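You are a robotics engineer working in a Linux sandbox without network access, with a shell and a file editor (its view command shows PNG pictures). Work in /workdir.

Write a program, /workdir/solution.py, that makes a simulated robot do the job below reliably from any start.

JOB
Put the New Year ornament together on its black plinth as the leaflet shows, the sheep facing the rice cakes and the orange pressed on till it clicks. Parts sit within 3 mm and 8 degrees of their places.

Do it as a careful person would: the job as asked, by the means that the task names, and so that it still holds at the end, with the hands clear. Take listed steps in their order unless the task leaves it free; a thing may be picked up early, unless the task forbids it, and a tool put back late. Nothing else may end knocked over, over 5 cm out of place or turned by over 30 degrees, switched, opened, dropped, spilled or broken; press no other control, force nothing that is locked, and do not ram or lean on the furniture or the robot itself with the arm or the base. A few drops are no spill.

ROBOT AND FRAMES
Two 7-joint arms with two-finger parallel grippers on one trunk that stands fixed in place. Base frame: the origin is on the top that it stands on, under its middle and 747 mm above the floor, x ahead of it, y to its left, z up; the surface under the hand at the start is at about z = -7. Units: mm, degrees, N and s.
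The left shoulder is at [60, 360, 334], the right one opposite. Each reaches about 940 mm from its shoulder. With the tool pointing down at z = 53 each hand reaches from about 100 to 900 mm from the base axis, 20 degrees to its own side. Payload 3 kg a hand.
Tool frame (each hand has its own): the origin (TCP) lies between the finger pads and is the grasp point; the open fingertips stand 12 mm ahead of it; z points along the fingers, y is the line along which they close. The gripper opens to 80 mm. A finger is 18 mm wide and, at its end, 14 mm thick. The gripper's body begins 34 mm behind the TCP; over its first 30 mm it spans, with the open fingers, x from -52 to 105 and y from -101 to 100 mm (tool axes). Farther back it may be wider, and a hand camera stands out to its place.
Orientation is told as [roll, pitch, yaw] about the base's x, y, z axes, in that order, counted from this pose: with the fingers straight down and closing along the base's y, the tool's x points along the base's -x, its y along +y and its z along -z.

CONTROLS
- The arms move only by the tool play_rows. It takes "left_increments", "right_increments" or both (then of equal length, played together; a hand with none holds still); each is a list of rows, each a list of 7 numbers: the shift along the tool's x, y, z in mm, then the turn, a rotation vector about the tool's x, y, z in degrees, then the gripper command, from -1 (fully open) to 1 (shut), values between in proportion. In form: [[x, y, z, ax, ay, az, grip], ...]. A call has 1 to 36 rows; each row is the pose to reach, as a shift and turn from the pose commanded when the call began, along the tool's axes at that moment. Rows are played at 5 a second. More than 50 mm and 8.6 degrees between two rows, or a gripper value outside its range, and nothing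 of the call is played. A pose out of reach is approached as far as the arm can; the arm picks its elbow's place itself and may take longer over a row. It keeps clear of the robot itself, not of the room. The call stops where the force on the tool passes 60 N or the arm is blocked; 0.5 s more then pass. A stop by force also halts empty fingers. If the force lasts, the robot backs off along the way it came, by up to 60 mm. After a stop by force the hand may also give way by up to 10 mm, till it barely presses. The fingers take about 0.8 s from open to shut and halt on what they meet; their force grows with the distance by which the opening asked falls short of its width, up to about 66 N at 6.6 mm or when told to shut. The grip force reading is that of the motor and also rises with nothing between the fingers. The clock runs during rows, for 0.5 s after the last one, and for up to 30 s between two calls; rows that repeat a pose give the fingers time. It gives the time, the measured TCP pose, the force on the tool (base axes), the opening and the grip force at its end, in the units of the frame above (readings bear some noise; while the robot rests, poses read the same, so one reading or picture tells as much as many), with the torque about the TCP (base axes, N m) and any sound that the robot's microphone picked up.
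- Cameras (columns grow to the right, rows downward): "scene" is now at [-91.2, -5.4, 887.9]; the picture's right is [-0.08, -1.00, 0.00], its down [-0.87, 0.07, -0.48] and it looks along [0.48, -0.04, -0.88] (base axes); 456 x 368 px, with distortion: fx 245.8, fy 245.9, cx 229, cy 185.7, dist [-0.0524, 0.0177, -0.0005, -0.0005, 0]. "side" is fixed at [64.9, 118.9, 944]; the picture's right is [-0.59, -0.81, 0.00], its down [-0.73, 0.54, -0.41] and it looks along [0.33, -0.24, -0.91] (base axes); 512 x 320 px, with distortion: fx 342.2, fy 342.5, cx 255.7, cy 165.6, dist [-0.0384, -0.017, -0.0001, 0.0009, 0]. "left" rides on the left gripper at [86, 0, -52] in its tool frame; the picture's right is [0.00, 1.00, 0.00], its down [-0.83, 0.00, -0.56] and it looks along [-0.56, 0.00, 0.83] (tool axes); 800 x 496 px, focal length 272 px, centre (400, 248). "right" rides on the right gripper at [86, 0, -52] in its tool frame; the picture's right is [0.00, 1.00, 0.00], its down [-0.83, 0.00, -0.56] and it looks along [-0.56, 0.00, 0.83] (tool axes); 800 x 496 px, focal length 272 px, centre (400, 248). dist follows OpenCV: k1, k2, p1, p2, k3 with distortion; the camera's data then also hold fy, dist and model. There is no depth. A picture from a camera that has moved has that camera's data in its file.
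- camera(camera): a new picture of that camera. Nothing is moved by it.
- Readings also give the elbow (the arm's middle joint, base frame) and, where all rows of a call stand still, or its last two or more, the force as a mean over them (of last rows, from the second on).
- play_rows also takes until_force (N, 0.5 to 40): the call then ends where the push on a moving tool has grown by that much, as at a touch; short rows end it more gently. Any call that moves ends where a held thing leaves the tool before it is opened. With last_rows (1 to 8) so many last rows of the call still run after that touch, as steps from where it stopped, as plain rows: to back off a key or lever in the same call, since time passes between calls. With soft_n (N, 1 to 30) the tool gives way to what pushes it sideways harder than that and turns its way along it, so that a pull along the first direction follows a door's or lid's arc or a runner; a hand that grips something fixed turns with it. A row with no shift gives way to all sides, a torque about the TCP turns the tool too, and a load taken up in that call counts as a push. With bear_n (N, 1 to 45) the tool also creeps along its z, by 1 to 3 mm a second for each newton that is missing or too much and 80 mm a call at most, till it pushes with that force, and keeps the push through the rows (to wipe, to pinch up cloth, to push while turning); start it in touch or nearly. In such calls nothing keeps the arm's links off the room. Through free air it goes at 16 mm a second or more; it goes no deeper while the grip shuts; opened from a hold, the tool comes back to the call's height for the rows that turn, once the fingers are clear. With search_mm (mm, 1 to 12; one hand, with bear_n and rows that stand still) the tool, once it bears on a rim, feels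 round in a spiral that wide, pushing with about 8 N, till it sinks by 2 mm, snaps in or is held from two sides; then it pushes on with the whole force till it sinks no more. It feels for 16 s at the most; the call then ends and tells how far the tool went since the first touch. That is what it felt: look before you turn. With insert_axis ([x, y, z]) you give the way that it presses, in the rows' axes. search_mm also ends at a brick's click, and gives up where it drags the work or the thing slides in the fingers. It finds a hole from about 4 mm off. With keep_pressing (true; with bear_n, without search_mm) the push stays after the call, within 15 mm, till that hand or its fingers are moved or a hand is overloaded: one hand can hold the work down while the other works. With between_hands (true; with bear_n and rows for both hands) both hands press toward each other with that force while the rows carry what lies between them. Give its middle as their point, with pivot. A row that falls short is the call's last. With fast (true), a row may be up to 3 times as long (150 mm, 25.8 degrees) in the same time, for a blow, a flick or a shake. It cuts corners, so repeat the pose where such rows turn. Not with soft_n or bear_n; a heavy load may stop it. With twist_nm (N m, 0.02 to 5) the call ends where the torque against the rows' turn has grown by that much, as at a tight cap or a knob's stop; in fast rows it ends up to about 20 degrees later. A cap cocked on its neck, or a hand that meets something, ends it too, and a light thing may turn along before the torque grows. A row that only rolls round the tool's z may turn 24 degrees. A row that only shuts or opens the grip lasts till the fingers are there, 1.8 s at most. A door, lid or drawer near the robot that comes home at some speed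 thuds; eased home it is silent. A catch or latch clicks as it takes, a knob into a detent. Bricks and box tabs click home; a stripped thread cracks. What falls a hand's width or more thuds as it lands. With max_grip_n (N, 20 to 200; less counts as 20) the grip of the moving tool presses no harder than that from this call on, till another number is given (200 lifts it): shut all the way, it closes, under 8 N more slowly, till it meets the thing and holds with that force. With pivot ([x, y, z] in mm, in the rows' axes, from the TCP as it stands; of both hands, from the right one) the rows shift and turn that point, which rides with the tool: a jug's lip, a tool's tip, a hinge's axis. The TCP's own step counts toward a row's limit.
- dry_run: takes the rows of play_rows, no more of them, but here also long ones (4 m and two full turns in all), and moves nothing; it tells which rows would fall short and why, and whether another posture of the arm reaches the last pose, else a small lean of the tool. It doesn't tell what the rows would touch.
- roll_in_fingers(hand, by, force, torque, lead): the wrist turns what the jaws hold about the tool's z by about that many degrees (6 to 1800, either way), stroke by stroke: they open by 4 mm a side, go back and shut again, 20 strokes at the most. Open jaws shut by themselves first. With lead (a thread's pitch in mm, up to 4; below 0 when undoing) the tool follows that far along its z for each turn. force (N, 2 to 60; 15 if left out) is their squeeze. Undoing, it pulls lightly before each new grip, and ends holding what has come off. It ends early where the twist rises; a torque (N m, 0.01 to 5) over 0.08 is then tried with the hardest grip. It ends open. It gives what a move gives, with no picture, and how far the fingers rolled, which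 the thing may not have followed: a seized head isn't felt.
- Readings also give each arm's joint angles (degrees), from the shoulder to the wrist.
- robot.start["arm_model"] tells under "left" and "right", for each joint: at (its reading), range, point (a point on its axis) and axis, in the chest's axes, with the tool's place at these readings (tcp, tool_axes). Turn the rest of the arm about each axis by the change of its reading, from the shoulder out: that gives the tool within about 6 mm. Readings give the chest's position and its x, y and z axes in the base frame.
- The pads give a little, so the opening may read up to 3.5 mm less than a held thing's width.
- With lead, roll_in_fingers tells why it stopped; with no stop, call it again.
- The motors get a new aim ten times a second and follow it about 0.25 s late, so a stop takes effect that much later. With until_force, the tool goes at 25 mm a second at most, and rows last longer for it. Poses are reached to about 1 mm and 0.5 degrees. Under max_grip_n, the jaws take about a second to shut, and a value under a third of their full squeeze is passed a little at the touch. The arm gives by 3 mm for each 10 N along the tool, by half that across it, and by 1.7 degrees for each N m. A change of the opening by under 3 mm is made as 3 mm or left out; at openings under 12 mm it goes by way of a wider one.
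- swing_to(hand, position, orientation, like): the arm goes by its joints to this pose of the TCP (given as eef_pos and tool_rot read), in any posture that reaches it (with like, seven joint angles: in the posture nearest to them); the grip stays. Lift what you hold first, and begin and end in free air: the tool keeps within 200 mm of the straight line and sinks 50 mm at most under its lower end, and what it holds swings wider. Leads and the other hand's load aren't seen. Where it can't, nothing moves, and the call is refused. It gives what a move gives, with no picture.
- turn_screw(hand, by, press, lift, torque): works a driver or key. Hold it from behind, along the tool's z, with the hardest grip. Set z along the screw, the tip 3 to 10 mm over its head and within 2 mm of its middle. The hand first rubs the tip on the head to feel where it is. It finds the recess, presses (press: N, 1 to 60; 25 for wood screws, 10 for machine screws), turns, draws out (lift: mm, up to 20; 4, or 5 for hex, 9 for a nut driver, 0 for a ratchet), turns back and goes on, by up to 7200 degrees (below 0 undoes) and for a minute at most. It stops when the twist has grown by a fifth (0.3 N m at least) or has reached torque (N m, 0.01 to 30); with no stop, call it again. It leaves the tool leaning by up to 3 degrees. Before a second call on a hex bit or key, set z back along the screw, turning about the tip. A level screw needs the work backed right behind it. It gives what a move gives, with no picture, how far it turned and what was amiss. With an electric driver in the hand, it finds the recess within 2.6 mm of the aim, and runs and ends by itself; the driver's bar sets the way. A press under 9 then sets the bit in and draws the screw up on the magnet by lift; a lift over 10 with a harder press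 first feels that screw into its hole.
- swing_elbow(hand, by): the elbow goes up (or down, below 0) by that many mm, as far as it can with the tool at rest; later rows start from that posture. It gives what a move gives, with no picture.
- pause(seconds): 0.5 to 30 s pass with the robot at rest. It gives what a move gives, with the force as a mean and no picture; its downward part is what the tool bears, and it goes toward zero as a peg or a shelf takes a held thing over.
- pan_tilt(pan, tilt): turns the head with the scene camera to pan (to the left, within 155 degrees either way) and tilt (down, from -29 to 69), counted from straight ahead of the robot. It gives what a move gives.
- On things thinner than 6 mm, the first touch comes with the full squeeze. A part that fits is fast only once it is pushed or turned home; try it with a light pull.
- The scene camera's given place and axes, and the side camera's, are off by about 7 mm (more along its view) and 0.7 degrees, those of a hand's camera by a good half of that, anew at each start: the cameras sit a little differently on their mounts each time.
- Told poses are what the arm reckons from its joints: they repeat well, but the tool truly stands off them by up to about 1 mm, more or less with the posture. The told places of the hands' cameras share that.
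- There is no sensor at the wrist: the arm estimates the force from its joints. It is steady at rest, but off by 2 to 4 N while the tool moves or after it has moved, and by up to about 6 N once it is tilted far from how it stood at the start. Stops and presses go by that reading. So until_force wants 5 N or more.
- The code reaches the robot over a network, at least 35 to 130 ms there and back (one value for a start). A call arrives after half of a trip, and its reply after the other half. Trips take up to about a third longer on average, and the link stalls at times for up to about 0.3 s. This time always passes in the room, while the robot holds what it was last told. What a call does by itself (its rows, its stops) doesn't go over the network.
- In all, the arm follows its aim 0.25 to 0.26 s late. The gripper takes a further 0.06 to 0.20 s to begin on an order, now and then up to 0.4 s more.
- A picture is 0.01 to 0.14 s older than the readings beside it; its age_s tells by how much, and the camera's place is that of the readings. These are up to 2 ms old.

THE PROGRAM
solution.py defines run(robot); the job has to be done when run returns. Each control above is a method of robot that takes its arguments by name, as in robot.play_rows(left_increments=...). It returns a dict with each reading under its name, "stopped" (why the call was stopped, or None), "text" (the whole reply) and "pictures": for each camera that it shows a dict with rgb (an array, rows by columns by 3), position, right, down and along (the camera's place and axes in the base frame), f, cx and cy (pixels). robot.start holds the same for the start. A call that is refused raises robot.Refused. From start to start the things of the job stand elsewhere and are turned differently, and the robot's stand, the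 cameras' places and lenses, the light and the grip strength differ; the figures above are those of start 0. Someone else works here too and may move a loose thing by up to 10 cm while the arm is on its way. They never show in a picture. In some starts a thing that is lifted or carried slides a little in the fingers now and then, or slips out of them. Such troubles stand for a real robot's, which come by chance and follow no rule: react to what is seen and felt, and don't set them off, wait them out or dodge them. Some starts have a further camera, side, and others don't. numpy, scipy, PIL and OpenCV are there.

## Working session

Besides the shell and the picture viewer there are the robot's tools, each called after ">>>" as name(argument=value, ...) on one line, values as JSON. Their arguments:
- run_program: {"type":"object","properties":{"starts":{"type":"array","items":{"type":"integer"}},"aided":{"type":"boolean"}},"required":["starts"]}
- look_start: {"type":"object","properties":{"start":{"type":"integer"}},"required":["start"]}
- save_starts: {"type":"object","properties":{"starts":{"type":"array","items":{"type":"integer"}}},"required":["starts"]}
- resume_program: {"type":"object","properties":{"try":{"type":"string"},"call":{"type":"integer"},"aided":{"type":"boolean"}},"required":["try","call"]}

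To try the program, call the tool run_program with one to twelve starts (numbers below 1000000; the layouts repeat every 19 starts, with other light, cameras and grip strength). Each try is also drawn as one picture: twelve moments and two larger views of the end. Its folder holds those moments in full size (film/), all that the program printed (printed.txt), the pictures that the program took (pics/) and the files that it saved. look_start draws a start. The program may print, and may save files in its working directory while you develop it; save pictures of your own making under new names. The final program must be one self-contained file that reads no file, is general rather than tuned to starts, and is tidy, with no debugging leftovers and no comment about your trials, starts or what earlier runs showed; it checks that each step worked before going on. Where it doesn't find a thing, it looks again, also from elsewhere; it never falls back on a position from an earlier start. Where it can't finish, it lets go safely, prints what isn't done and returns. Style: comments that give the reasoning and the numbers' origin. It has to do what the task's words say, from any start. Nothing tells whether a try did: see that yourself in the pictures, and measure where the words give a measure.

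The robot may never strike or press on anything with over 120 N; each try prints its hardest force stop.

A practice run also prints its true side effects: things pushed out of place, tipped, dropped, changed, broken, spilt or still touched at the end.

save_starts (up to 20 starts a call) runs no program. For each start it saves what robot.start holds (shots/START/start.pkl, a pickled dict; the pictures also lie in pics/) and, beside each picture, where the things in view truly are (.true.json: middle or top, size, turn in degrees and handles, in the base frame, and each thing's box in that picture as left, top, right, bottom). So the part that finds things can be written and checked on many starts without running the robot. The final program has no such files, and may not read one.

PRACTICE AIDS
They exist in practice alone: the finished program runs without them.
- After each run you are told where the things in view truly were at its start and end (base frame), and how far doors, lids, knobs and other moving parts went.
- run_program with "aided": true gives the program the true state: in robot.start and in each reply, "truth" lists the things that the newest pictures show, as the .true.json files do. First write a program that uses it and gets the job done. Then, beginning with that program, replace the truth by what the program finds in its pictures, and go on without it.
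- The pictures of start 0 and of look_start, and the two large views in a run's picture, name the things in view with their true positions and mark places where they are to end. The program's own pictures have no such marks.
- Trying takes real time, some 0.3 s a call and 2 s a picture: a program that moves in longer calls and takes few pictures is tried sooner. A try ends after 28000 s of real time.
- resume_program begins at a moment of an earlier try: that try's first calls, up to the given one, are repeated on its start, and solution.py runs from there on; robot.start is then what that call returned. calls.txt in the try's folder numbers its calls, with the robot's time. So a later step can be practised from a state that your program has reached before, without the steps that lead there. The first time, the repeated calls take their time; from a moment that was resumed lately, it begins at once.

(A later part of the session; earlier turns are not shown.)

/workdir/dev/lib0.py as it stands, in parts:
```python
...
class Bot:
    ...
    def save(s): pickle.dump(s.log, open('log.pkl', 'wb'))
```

View /workdir/v/a.png

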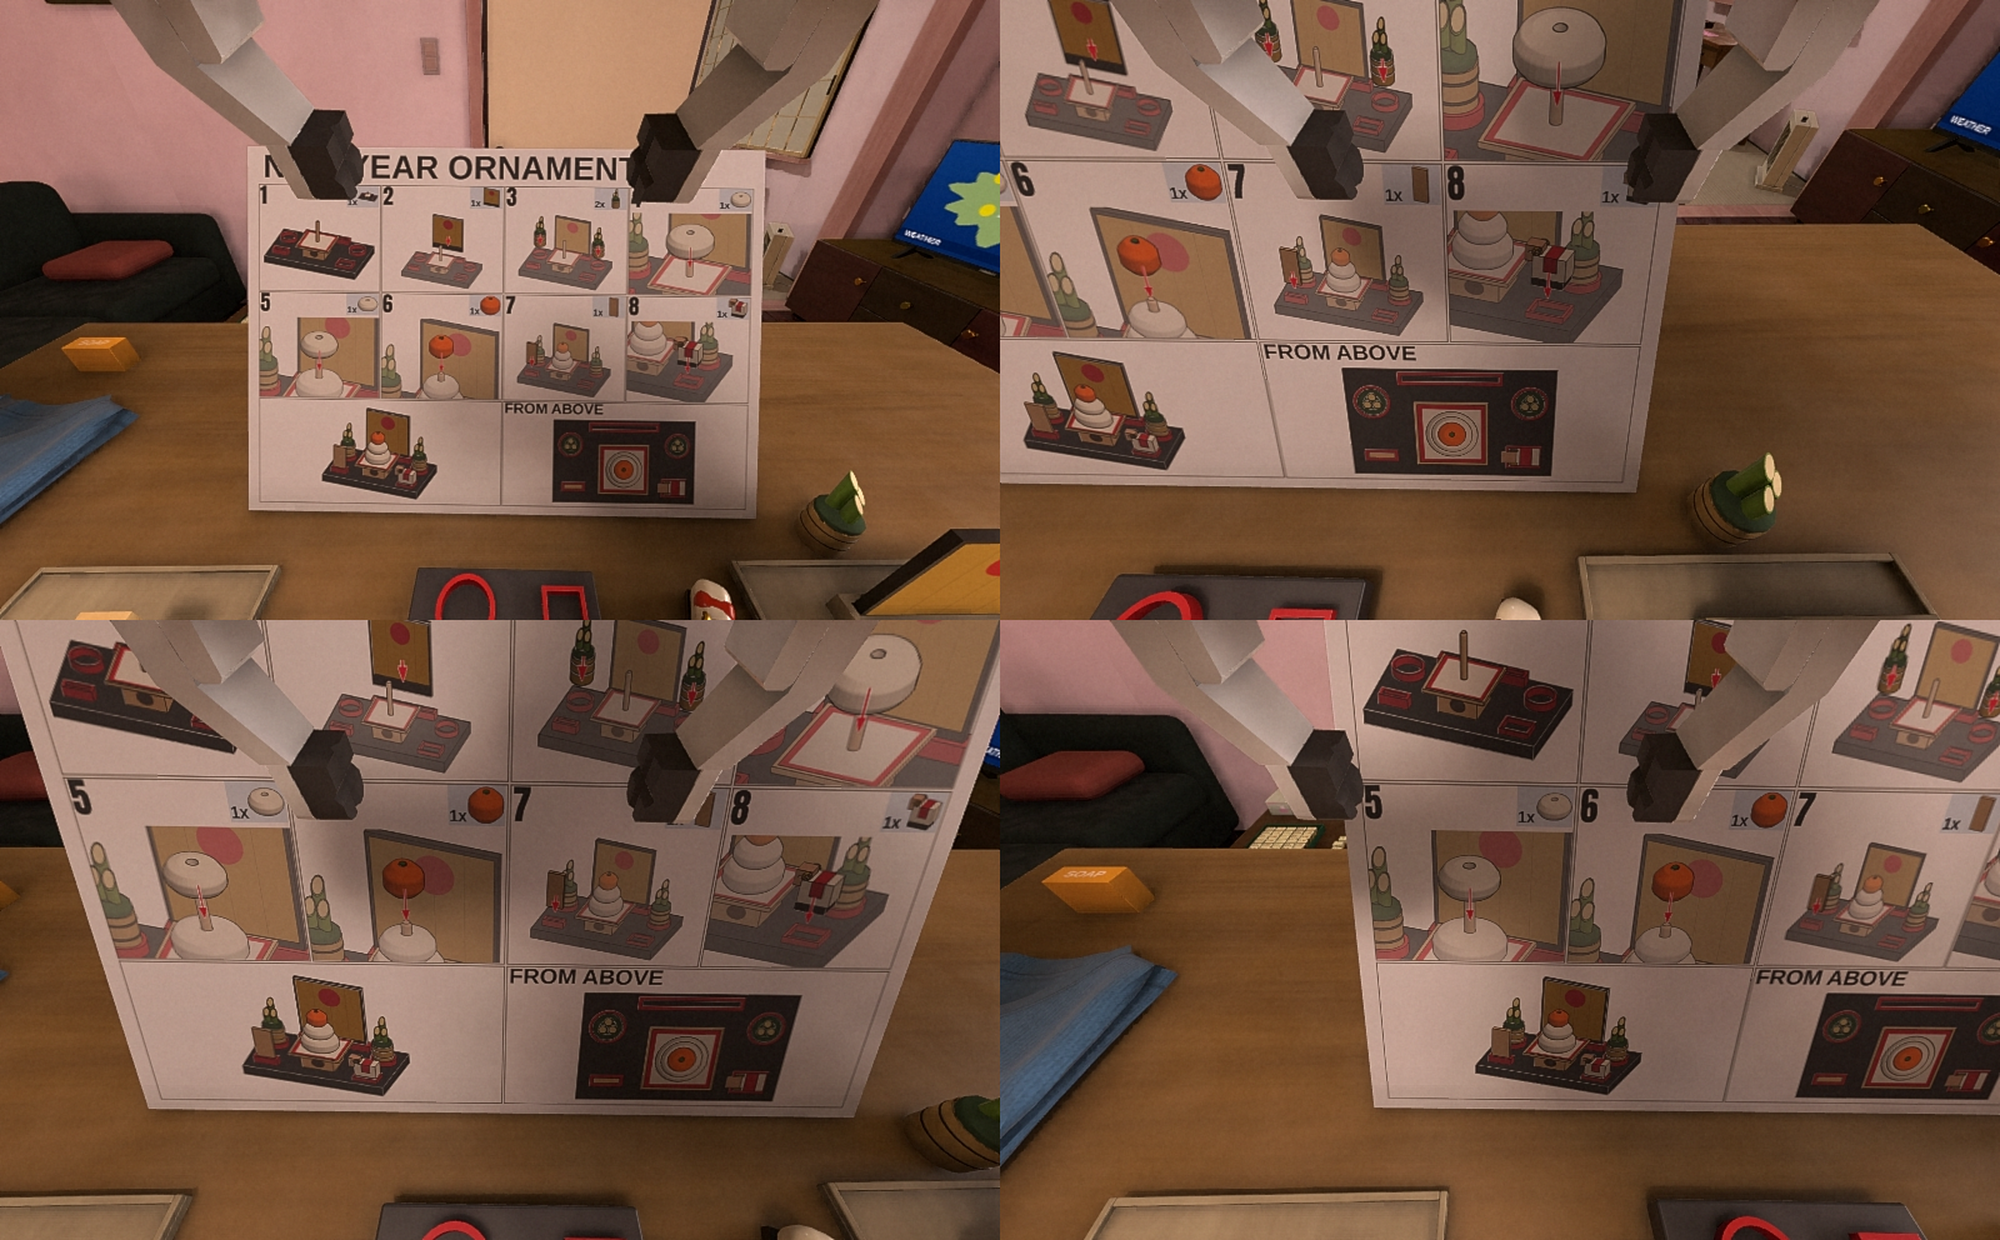

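View /workdir/v/b.png

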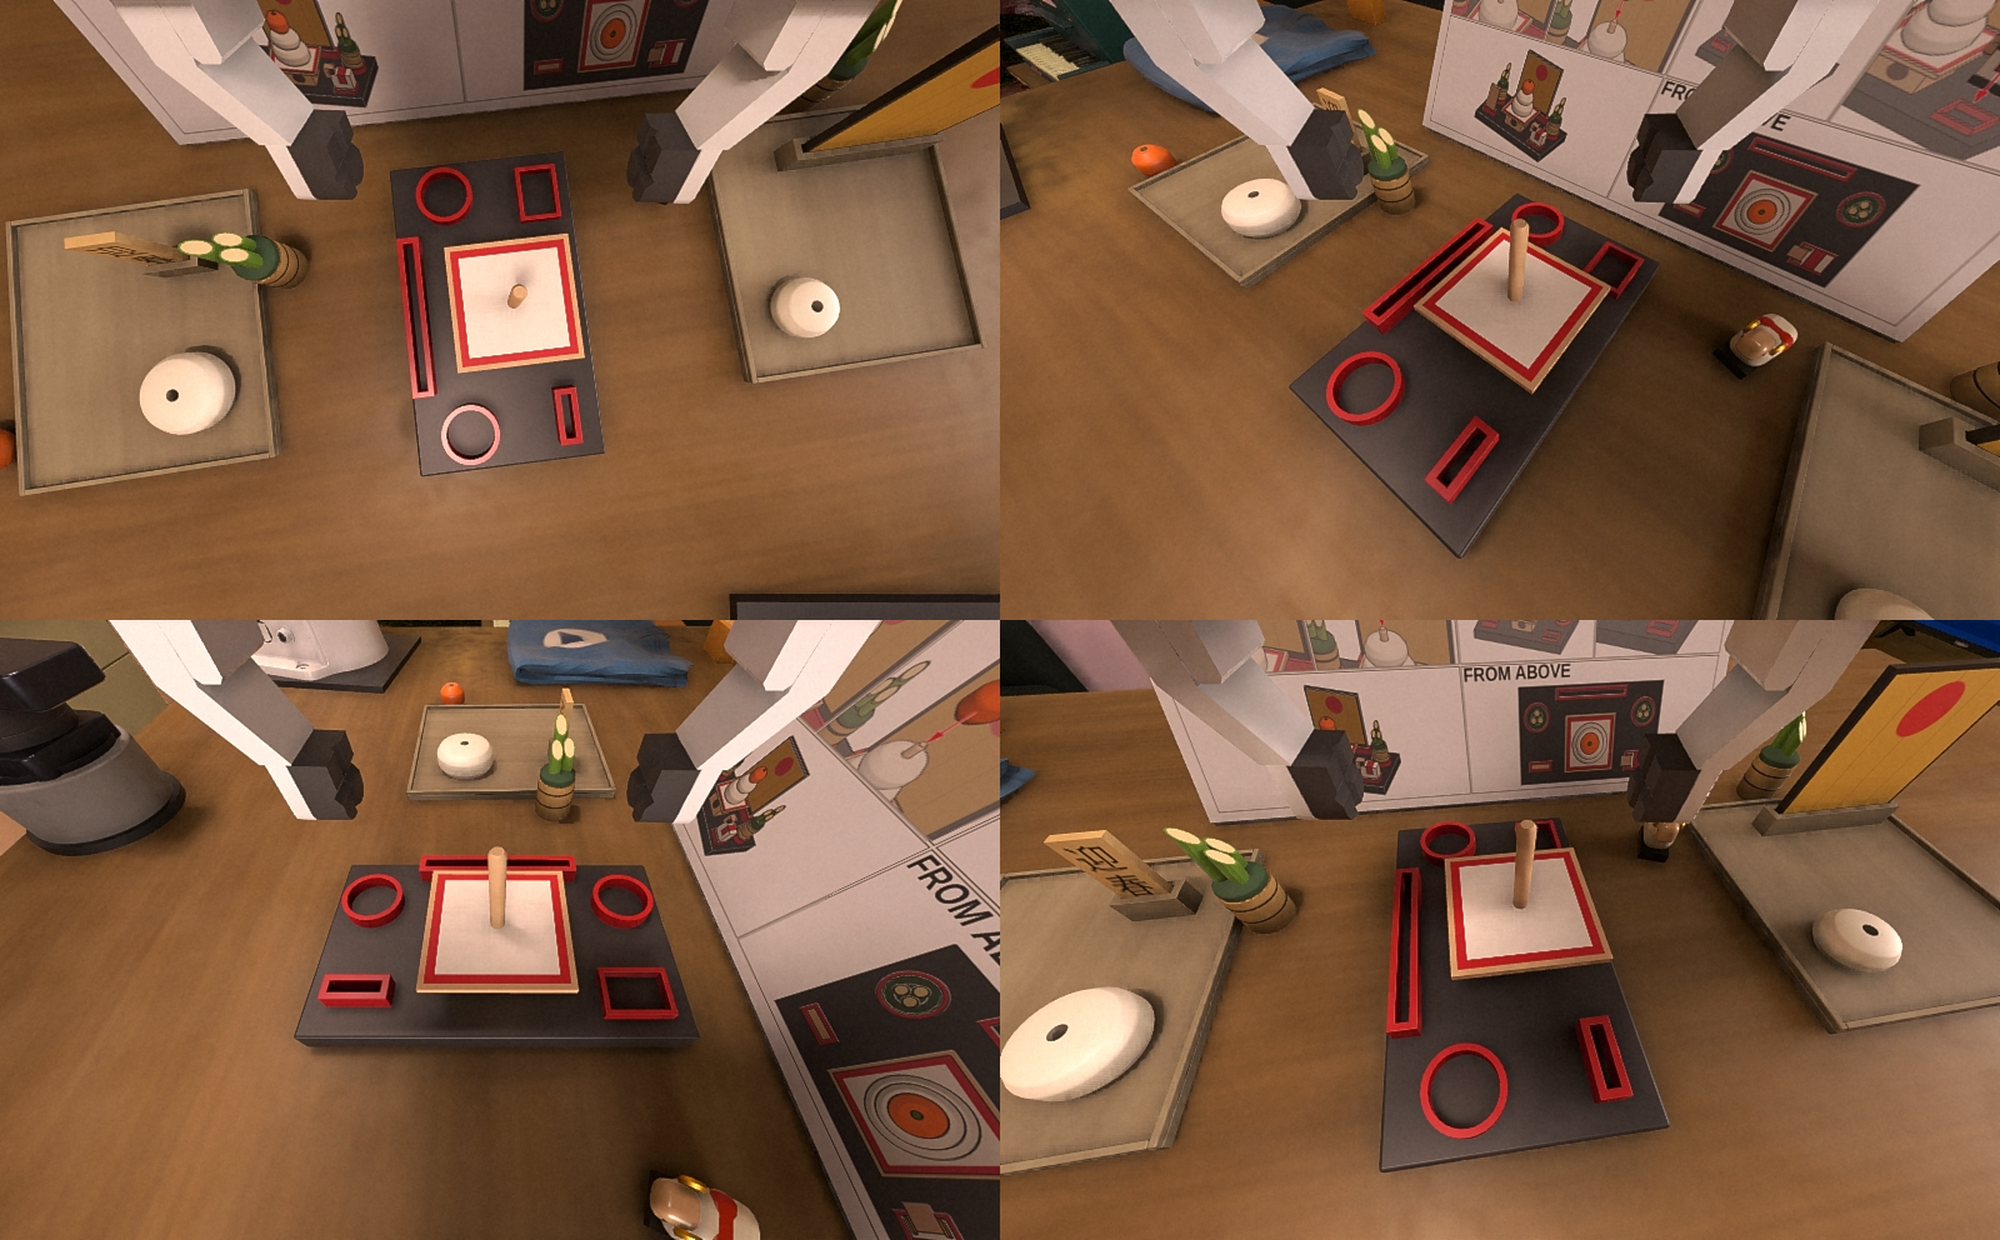

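View /workdir/v/c.png

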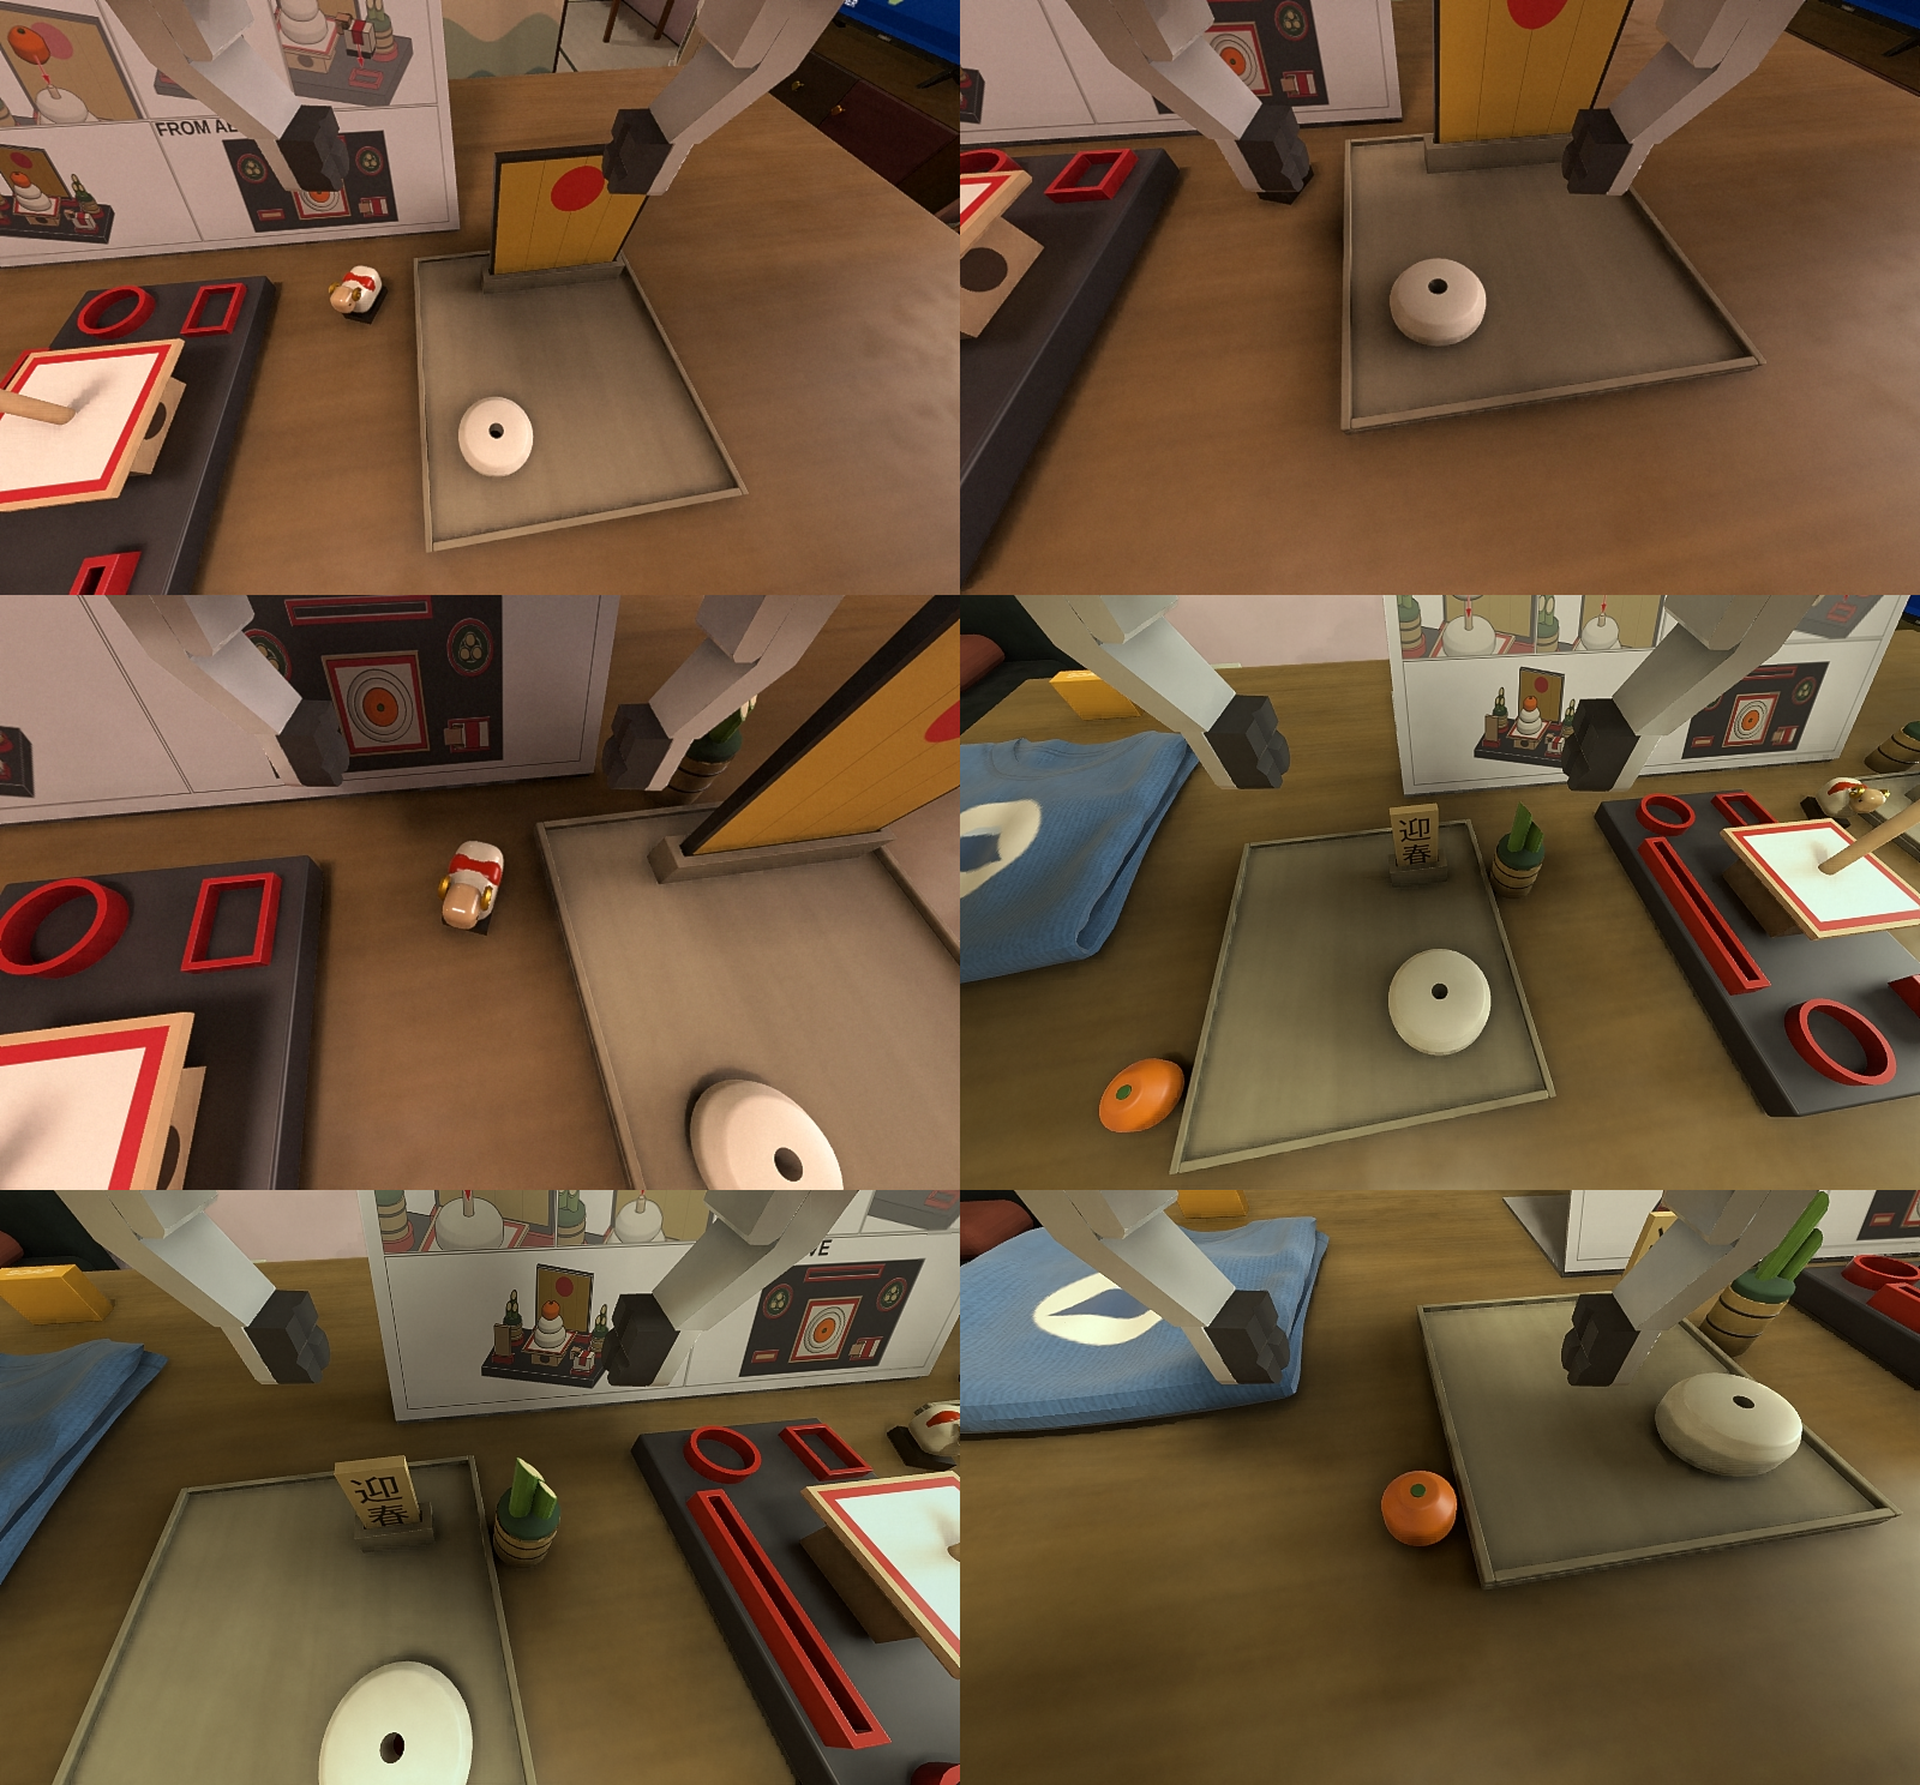

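>>> save_starts(starts=[19,20,21,22,26,30,33,36,38,39,40,45,58,59,1000,1001,1002,50001,50002,777777])

```text
shots/19: start.pkl, pics/000_scene.true.json, pics/000_right.true.json, pics/000_left.true.json, pics/000_side.true.json
shots/20: start.pkl, pics/000_scene.true.json, pics/000_right.true.json, pics/000_left.true.json, pics/000_side.true.json
shots/21: start.pkl, pics/000_scene.true.json, pics/000_right.true.json, pics/000_left.true.json, pics/000_side.true.json
shots/22: start.pkl, pics/000_scene.true.json, pics/000_right.true.json, pics/000_left.true.json, pics/000_side.true.json
shots/26: start.pkl, 
shots/30: start.pkl, 
shots/33: start.pkl, 
shots/36: start.pkl, 
shots/38: start.pkl, pics/000_scene.true.json, pics/000_right.true.json, pics/000_left.true.json, pics/000_side.true.json
shots/39: start.pkl, pics/000_scene.true.json, pics/000_right.true.json, pics/000_left.true.json, pics/000_side.true.json
shots/40: start.pkl, pics/000_scene.true.json, pics/000_right.true.json, pics/000_left.true.json, pics/000_side.true.json
shots/45: start.pkl, 
shots/58: start.pkl, pics/000_scene.true.json, pics/000_right.true.json, pics/000_left.true.json, pics/000_side.true.json
shots/59: start.pkl, pics/000_scene.true.json, pics/000_right.true.json, pics/000_left.true.json, pics/000_side.true.json
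shots/1000: start.pkl, pics/000_scene.true.json, pics/000_right.true.json, pics/000_left.true.json, pics/000_side.true.json
shots/1001: start.pkl, pics/000_scene.true.json, pics/000_right.true.json, pics/000_left.true.json, pics/000_side.true.json
shots/1002: start.pkl, 
shots/50001: start.pkl, pics/000_scene.true.json, pics/000_right.true.json, pics/000_left.true.json, pics/000_side.true.json
shots/50002: start.pkl, pics/000_scene.true.json, pics/000_right.true.json, pics/000_left.true.json, pics/000_side.true.json
shots/777777: start.pkl, pics/000_scene.true.json, pics/000_right.true.json, pics/000_left.true.json, pics/000_side.true.json
```

```bash
cd /workdir; python3 -c "
import json,glob,pickle
for s in [1,20,39,58,2,21,40,59]:
    seen={}
    for f in glob.glob(f'shots/{s}/pics/*.true.json'):
        for t in json.load(open(f))['things']:
            seen[(t['name'],tuple(t['centre']))]=t
    d=pickle.load(open(f'shots/{s}/start.pkl','rb'))
    print('---',s,d['left_eef_pos'],d['right_eef_pos'],list(d['pictures']),[d['pictures'][c]['f'] for c in d['pictures']])
    for k,t in sorted(seen.items()):
        if t['name'] in ('bamboo decoration','wooden orange','ornament plinth','clay sheep'): print('  ',t['name'],t['centre'],t.get('size'),t.get('yaw'),t.get('tilt'),t.get('foot_top_z'))
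import os
for s in sorted(map(int,os.listdir('shots'))):
    d=pickle.load(open(f'shots/{s}/start.pkl','rb'))
    print(s,s%19,d['left_eef_pos'],d['right_eef_pos'],d['left_tool_rot'],d['head pan, tilt'],[(c,d['pictures'][c]['f'],d['pictures'][c]['cx'],d['pictures'][c]['cy']) for c in d['pictures']])
"
python3 - <<'EOF'
from PIL import Image
ss=[7,26,45,11,30,14,33,1002,17,36,1,20]
W=Image.new('RGB',(640*3,400*4))
for k,s in enumerate(ss):
    W.paste(Image.open(f'/workdir/shots/{s}/pics/000_scene.png').crop((80,100,380,288)).resize((640,400),Image.BICUBIC),((k%3)*640,(k//3)*400))
W.save('/workdir/v/a.png')
EOF
```

```text
--- 1 [339.3, 399.3, 318.2] [638.3, 13.9, 288.2] ['scene', 'right', 'left', 'side'] [234.9, 272.0, 272.0, 389.2]
   bamboo decoration [292.0, 417.0, 37.0] [32.0, 32.0, 79.0] 134.0 0 [-2.0, 77.0]
   bamboo decoration [536.0, -224.0, 13.0] [32.0, 32.0, 79.0] -90.0 90 [-9.0, 35.0]
   clay sheep [374.0, -139.0, 23.0] [41.0, 22.0, 39.0] 100.0 0 [4.0, 43.0]
   ornament plinth [216.0, 79.0, 49.0] [217.0, 128.0, 103.0] 108.0 0 [-2.0, 100.0]
   wooden orange [305.0, 134.0, 11.0] [30.0, 30.0, 24.0] 82.0 136 [-10.0, 33.0]
--- 20 [357.9, 496.7, 279.8] [477.2, 88.1, 274.1] ['scene', 'right', 'left', 'side'] [204.0, 272.0, 272.0, 424.8]
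   bamboo decoration [292.0, 416.0, 37.0] [32.0, 32.0, 79.0] 134.0 0 [-2.0, 77.0]
   bamboo decoration [483.0, -221.0, 37.0] [32.0, 32.0, 79.0] -57.0 0 [-2.0, 77.0]
   clay sheep [374.0, -138.0, 23.0] [41.0, 22.0, 39.0] 100.0 0 [4.0, 43.0]
   ornament plinth [216.0, 79.0, 49.0] [217.0, 128.0, 103.0] 108.0 0 [-2.0, 100.0]
   wooden orange [330.0, 194.0, 9.0] [30.0, 30.0, 24.0] 8.0 0 [-2.0, 21.0]
--- 39 [440.9, 536.1, 355.0] [485.0, 22.8, 293.9] ['scene', 'right', 'left', 'side'] [197.0, 272.0, 272.0, 424.8]
   bamboo decoration [292.0, 419.0, 37.0] [32.0, 32.0, 79.0] 133.0 0 [-2.0, 77.0]
   bamboo decoration [485.0, -222.0, 37.0] [32.0, 32.0, 79.0] -58.0 0 [-2.0, 77.0]
   clay sheep [374.0, -138.0, 23.0] [41.0, 22.0, 39.0] 100.0 0 [4.0, 43.0]
   ornament plinth [216.0, 79.0, 49.0] [217.0, 128.0, 103.0] 108.0 0 [-2.0, 100.0]
   wooden orange [327.0, 208.0, 9.0] [30.0, 30.0, 24.0] 9.0 0 [-2.0, 21.0]
--- 58 [365.3, 483.2, 277.3] [551.8, 88.6, 289.2] ['scene', 'right', 'left', 'side'] [184.2, 272.0, 272.0, 419.7]
   bamboo decoration [292.0, 415.0, 37.0] [32.0, 32.0, 79.0] 133.0 0 [-2.0, 77.0]
   bamboo decoration [485.0, -222.0, 37.0] [32.0, 32.0, 79.0] -58.0 0 [-2.0, 77.0]
   clay sheep [374.0, -138.0, 23.0] [41.0, 22.0, 39.0] 100.0 0 [4.0, 43.0]
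   ornament plinth [216.0, 79.0, 49.0] [217.0, 128.0, 103.0] 108.0 0 [-2.0, 100.0]
   wooden orange [321.0, 206.0, 9.0] [30.0, 30.0, 24.0] 6.0 0 [-2.0, 21.0]
--- 2 [530.0, 173.8, 265.3] [516.7, -237.3, 290.9] ['scene', 'right', 'left', 'side'] [232.7, 272.0, 272.0, 424.8]
   bamboo decoration [259.0, 258.0, 33.0] [31.0, 31.0, 79.0] 109.0 0 [-7.0, 72.0]
   bamboo decoration [453.0, -492.0, 9.0] [31.0, 31.0, 79.0] -169.0 90 [-13.0, 30.0]
   clay sheep [292.0, -253.0, 13.0] [41.0, 21.0, 39.0] 52.0 0 [-7.0, 32.0]
   ornament plinth [288.0, -88.0, 44.0] [215.0, 127.0, 102.0] 165.0 0 [-7.0, 95.0]
   wooden orange [342.0, 45.0, 5.0] [29.0, 29.0, 23.0] 48.0 0 [-7.0, 17.0]
--- 21 [542.3, 210.8, 284.5] [515.5, -266.4, 302.0] ['scene', 'right', 'left', 'side'] [177.9, 272.0, 272.0, 424.8]
   bamboo decoration [259.0, 258.0, 33.0] [31.0, 31.0, 79.0] 109.0 0 [-7.0, 72.0]
   bamboo decoration [445.0, -500.0, 9.0] [31.0, 31.0, 79.0] -169.0 90 [-10.0, 27.0]
   clay sheep [292.0, -253.0, 13.0] [41.0, 21.0, 39.0] 52.0 0 [-7.0, 32.0]
   ornament plinth [288.0, -88.0, 44.0] [215.0, 127.0, 102.0] 165.0 0 [-7.0, 95.0]
   wooden orange [342.0, 45.0, 5.0] [29.0, 29.0, 23.0] 48.0 0 [-7.0, 17.0]
--- 40 [539.9, 240.0, 280.7] [528.8, -225.3, 292.1] ['scene', 'right', 'left', 'side'] [185.5, 272.0, 272.0, 375.1]
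   bamboo decoration [258.0, 258.0, 33.0] [31.0, 31.0, 79.0] 109.0 0 [-7.0, 72.0]
   bamboo decoration [445.0, -495.0, 9.0] [31.0, 31.0, 79.0] -168.0 90 [-10.0, 27.0]
   clay sheep [293.0, -253.0, 13.0] [41.0, 21.0, 39.0] 52.0 0 [-7.0, 32.0]
   ornament plinth [288.0, -88.0, 44.0] [215.0, 127.0, 102.0] 165.0 0 [-7.0, 95.0]
   wooden orange [342.0, 45.0, 5.0] [29.0, 29.0, 23.0] 48.0 0 [-7.0, 17.0]
--- 59 [608.7, 218.9, 317.5] [461.2, -231.4, 296.6] ['scene', 'right', 'left', 'side'] [202.7, 272.0, 272.0, 424.8]
   bamboo decoration [258.0, 258.0, 33.0] [31.0, 31.0, 79.0] 109.0 0 [-7.0, 72.0]
   bamboo decoration [472.0, -494.0, 9.0] [31.0, 31.0, 79.0] 10.0 90 [-10.0, 27.0]
   clay sheep [293.0, -253.0, 13.0] [41.0, 21.0, 39.0] 52.0 0 [-7.0, 32.0]
   ornament plinth [288.0, -88.0, 44.0] [215.0, 127.0, 102.0] 165.0 0 [-7.0, 95.0]
   wooden orange [346.0, 56.0, 5.0] [29.0, 29.0, 23.0] 48.0 0 [-7.0, 17.0]
0 0 [502.6, 214.5, 292.5] [544.6, -264.2, 331.4] [0.0, 0.1, 0.0] [-4.5, 61.3] [('scene', 245.8, 229.0, 185.7), ('right', 272.0, 400.0, 248.0), ('left', 272.0, 400.0, 248.0), ('side', 342.2, 255.7, 165.6)]
1 1 [339.3, 399.3, 318.2] [638.3, 13.9, 288.2] [0.0, 0.0, 0.0] [8.4, 64.3] [('scene', 234.9, 229.0, 185.7), ('right', 272.0, 400.0, 248.0), ('left', 272.0, 400.0, 248.0), ('side', 389.2, 255.7, 165.6)]
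2 2 [530.0, 173.8, 265.3] [516.7, -237.3, 290.9] [0.0, 0.0, 0.0] [-6.7, 64.1] [('scene', 232.7, 229.0, 185.7), ('right', 272.0, 400.0, 248.0), ('left', 272.0, 400.0, 248.0), ('side', 424.8, 255.7, 165.6)]
3 3 [624.1, 283.0, 308.5] [536.3, -147.4, 287.7] [0.0, 0.0, 0.0] [-12.3, 65.5] [('scene', 244.1, 229.0, 185.7), ('right', 272.0, 400.0, 248.0), ('left', 272.0, 400.0, 248.0), ('side', 424.8, 255.7, 165.6)]
4 4 [501.6, 409.3, 314.9] [658.6, -158.9, 265.3] [0.0, 0.0, 0.1] [0.6, 63.0] [('scene', 181.1, 229.0, 185.7), ('right', 272.0, 400.0, 248.0), ('left', 272.0, 400.0, 248.0), ('side', 333.8, 255.7, 165.6)]
5 5 [539.8, 336.0, 257.5] [571.6, -196.2, 315.5] [0.0, 0.1, -0.1] [-9.2, 63.3] [('scene', 213.9, 229.0, 185.7), ('right', 272.0, 400.0, 248.0), ('left', 272.0, 400.0, 248.0), ('side', 424.1, 255.7, 165.6)]
6 6 [489.5, 296.9, 261.3] [691.0, -95.8, 262.7] [0.0, 0.0, 0.0] [0.5, 61.3] [('scene', 188.8, 229.0, 185.7), ('right', 272.0, 400.0, 248.0), ('left', 272.0, 400.0, 248.0), ('side', 336.7, 255.7, 165.6)]
7 7 [557.9, 390.3, 261.0] [605.6, -95.2, 299.5] [0.0, 0.0, 0.0] [-6.4, 62.2] [('scene', 182.3, 229.0, 185.7), ('right', 272.0, 400.0, 248.0), ('left', 272.0, 400.0, 248.0), ('side', 424.8, 255.7, 165.6)]
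8 8 [453.5, 495.2, 342.7] [585.6, 78.0, 344.1] [-0.1, 0.0, 0.0] [2.1, 63.4] [('scene', 206.4, 229.0, 185.7), ('right', 272.0, 400.0, 248.0), ('left', 272.0, 400.0, 248.0), ('side', 424.8, 255.7, 165.6)]
9 9 [577.1, 360.7, 281.4] [594.7, -179.1, 297.6] [0.0, 0.0, 0.1] [-3.4, 65.7] [('scene', 180.0, 229.0, 185.7), ('right', 272.0, 400.0, 248.0), ('left', 272.0, 400.0, 248.0), ('side', 359.5, 255.7, 165.6)]
10 10 [638.6, 177.0, 338.6] [572.1, -208.2, 328.9] [0.0, 0.0, 0.0] [-3.9, 61.0] [('scene', 229.3, 229.0, 185.7), ('right', 272.0, 400.0, 248.0), ('left', 272.0, 400.0, 248.0), ('side', 317.5, 255.7, 165.6)]
11 11 [585.4, 382.0, 240.3] [527.3, -164.9, 277.5] [-0.1, 0.1, 0.2] [-2.8, 62.5] [('scene', 189.3, 229.0, 185.7), ('right', 272.0, 400.0, 248.0), ('left', 272.0, 400.0, 248.0), ('side', 424.8, 255.7, 165.6)]
12 12 [534.2, 433.3, 258.8] [651.1, -56.0, 339.0] [0.0, 0.0, 0.0] [-1.0, 58.1] [('scene', 192.4, 229.0, 185.7), ('right', 272.0, 400.0, 248.0), ('left', 272.0, 400.0, 248.0), ('side', 356.9, 255.7, 165.6)]
13 13 [498.6, 269.5, 273.1] [542.4, -135.1, 332.7] [0.0, 0.1, 0.0] [-2.1, 64.5] [('scene', 191.2, 229.0, 185.7), ('right', 272.0, 400.0, 248.0), ('left', 272.0, 400.0, 248.0), ('side', 424.8, 255.7, 165.6)]
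14 14 [473.4, 364.5, 302.1] [583.7, -115.3, 299.1] [0.0, 0.0, 0.0] [8.9, 66.1] [('scene', 242.1, 229.0, 185.7), ('right', 272.0, 400.0, 248.0), ('left', 272.0, 400.0, 248.0), ('side', 353.2, 255.7, 165.6)]
15 15 [436.6, 392.2, 322.8] [526.2, 11.3, 344.4] [0.0, -0.1, -0.1] [6.7, 63.4] [('scene', 182.3, 229.0, 185.7), ('right', 272.0, 400.0, 248.0), ('left', 272.0, 400.0, 248.0), ('side', 404.9, 255.7, 165.6)]
16 16 [439.4, 483.8, 243.9] [617.8, 29.1, 248.7] [0.0, 0.0, -0.1] [13.3, 64.4] [('scene', 215.5, 229.0, 185.7), ('right', 272.0, 400.0, 248.0), ('left', 272.0, 400.0, 248.0), ('side', 306.0, 255.7, 165.6)]
17 17 [611.6, 234.5, 253.8] [645.4, -223.1, 330.2] [0.0, 0.0, 0.0] [-5.3, 60.5] [('scene', 223.4, 229.0, 185.7), ('right', 272.0, 400.0, 248.0), ('left', 272.0, 400.0, 248.0), ('side', 424.8, 255.7, 165.6)]
18 18 [652.7, 252.1, 280.6] [561.1, -228.1, 310.9] [0.0, 0.0, 0.0] [-7.2, 62.4] [('scene', 224.4, 229.0, 185.7), ('right', 272.0, 400.0, 248.0), ('left', 272.0, 400.0, 248.0), ('side', 369.9, 255.7, 165.6)]
19 0 [629.4, 252.0, 280.6] [576.2, -298.8, 241.9] [0.0, 0.0, 0.0] [0.2, 61.5] [('scene', 188.5, 229.0, 185.7), ('right', 272.0, 400.0, 248.0), ('left', 272.0, 400.0, 248.0), ('side', 424.8, 255.7, 165.6)]
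20 1 [357.9, 496.7, 279.8] [477.2, 88.1, 274.1] [0.0, 0.0, 0.0] [6.9, 64.8] [('scene', 204.0, 229.0, 185.7), ('right', 272.0, 400.0, 248.0), ('left', 272.0, 400.0, 248.0), ('side', 424.8, 255.7, 165.6)]
21 2 [542.3, 210.8, 284.5] [515.5, -266.4, 302.0] [0.0, 0.1, -0.1] [-13.3, 63.5] [('scene', 177.9, 229.0, 185.7), ('right', 272.0, 400.0, 248.0), ('left', 272.0, 400.0, 248.0), ('side', 424.8, 255.7, 165.6)]
22 3 [578.2, 314.3, 303.9] [616.6, -149.6, 242.7] [0.0, 0.0, 0.0] [-3.9, 66.3] [('scene', 231.3, 229.0, 185.7), ('right', 272.0, 400.0, 248.0), ('left', 272.0, 400.0, 248.0), ('side', 413.9, 255.7, 165.6)]
26 7 [456.7, 237.1, 328.9] [552.8, -143.8, 255.2] [0.0, 0.1, 0.0] [-13.2, 64.4] [('scene', 200.8, 229.0, 185.7), ('right', 272.0, 400.0, 248.0), ('left', 272.0, 400.0, 248.0), ('side', 424.8, 255.7, 165.6)]
30 11 [595.2, 355.4, 245.3] [630.0, -131.9, 321.2] [0.0, -0.1, 0.0] [-6.6, 62.9] [('scene', 188.5, 229.0, 185.7), ('right', 272.0, 400.0, 248.0), ('left', 272.0, 400.0, 248.0), ('side', 400.3, 255.7, 165.6)]
33 14 [577.4, 393.2, 259.3] [544.9, -45.9, 279.0] [0.0, -0.1, 0.0] [6.3, 60.8] [('scene', 223.9, 229.0, 185.7), ('right', 272.0, 400.0, 248.0), ('left', 272.0, 400.0, 248.0), ('side', 424.8, 255.7, 165.6)]
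36 17 [602.7, 325.1, 292.4] [592.2, -275.9, 313.7] [0.0, 0.1, 0.0] [-16.8, 60.0] [('scene', 206.6, 229.0, 185.7), ('right', 272.0, 400.0, 248.0), ('left', 272.0, 400.0, 248.0), ('side', 424.8, 255.7, 165.6)]
38 0 [484.9, 225.8, 293.4] [501.1, -250.9, 256.6] [0.1, 0.0, -0.1] [-0.2, 64.6] [('scene', 245.2, 229.0, 185.7), ('right', 272.0, 400.0, 248.0), ('left', 272.0, 400.0, 248.0), ('side', 424.8, 255.7, 165.6)]
39 1 [440.9, 536.1, 355.0] [485.0, 22.8, 293.9] [0.0, 0.0, 0.0] [14.1, 62.8] [('scene', 197.0, 229.0, 185.7), ('right', 272.0, 400.0, 248.0), ('left', 272.0, 400.0, 248.0), ('side', 424.8, 255.7, 165.6)]
40 2 [539.9, 240.0, 280.7] [528.8, -225.3, 292.1] [0.0, 0.0, 0.0] [-8.4, 64.3] [('scene', 185.5, 229.0, 185.7), ('right', 272.0, 400.0, 248.0), ('left', 272.0, 400.0, 248.0), ('side', 375.1, 255.7, 165.6)]
45 7 [440.5, 316.6, 340.8] [645.4, -189.6, 276.3] [0.0, 0.0, 0.0] [-3.6, 64.3] [('scene', 184.6, 229.0, 185.7), ('right', 272.0, 400.0, 248.0), ('left', 272.0, 400.0, 248.0), ('side', 415.7, 255.7, 165.6)]
58 1 [365.3, 483.2, 277.3] [551.8, 88.6, 289.2] [0.1, 0.0, -0.1] [9.1, 65.3] [('scene', 184.2, 229.0, 185.7), ('right', 272.0, 400.0, 248.0), ('left', 272.0, 400.0, 248.0), ('side', 419.7, 255.7, 165.6)]
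59 2 [608.7, 218.9, 317.5] [461.2, -231.4, 296.6] [0.0, 0.0, 0.0] [-10.1, 62.4] [('scene', 202.7, 229.0, 185.7), ('right', 272.0, 400.0, 248.0), ('left', 272.0, 400.0, 248.0), ('side', 424.8, 255.7, 165.6)]
1000 12 [521.0, 424.4, 262.0] [598.4, -100.6, 279.3] [0.0, 0.0, 0.0] [-4.4, 66.0] [('scene', 213.3, 229.0, 185.7), ('right', 272.0, 400.0, 248.0), ('left', 272.0, 400.0, 248.0), ('side', 335.3, 255.7, 165.6)]
1001 13 [531.5, 282.5, 342.0] [556.8, -243.7, 276.7] [0.0, 0.0, 0.0] [-4.0, 60.4] [('scene', 218.7, 229.0, 185.7), ('right', 272.0, 400.0, 248.0), ('left', 272.0, 400.0, 248.0), ('side', 412.2, 255.7, 165.6)]
1002 14 [510.8, 436.4, 244.8] [576.3, -84.2, 244.2] [0.0, -0.1, -0.1] [11.1, 66.3] [('scene', 204.8, 229.0, 185.7), ('right', 272.0, 400.0, 248.0), ('left', 272.0, 400.0, 248.0), ('side', 424.8, 255.7, 165.6)]
50001 12 [488.3, 461.2, 283.3] [635.4, -94.7, 286.7] [0.0, 0.0, 0.0] [-8.7, 66.8] [('scene', 177.6, 229.0, 185.7), ('right', 272.0, 400.0, 248.0), ('left', 272.0, 400.0, 248.0), ('side', 348.3, 255.7, 165.6)]
50002 13 [550.4, 321.0, 306.1] [503.7, -150.0, 334.5] [0.0, 0.0, 0.0] [-8.7, 59.7] [('scene', 193.0, 229.0, 185.7), ('right', 272.0, 400.0, 248.0), ('left', 272.0, 400.0, 248.0), ('side', 424.8, 255.7, 165.6)]
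777777 12 [497.7, 361.8, 351.0] [515.3, -37.9, 349.3] [0.0, 0.0, 0.0] [2.1, 66.7] [('scene', 191.4, 229.0, 185.7), ('right', 272.0, 400.0, 248.0), ('left', 272.0, 400.0, 248.0), ('side', 369.1, 255.7, 165.6)]
```

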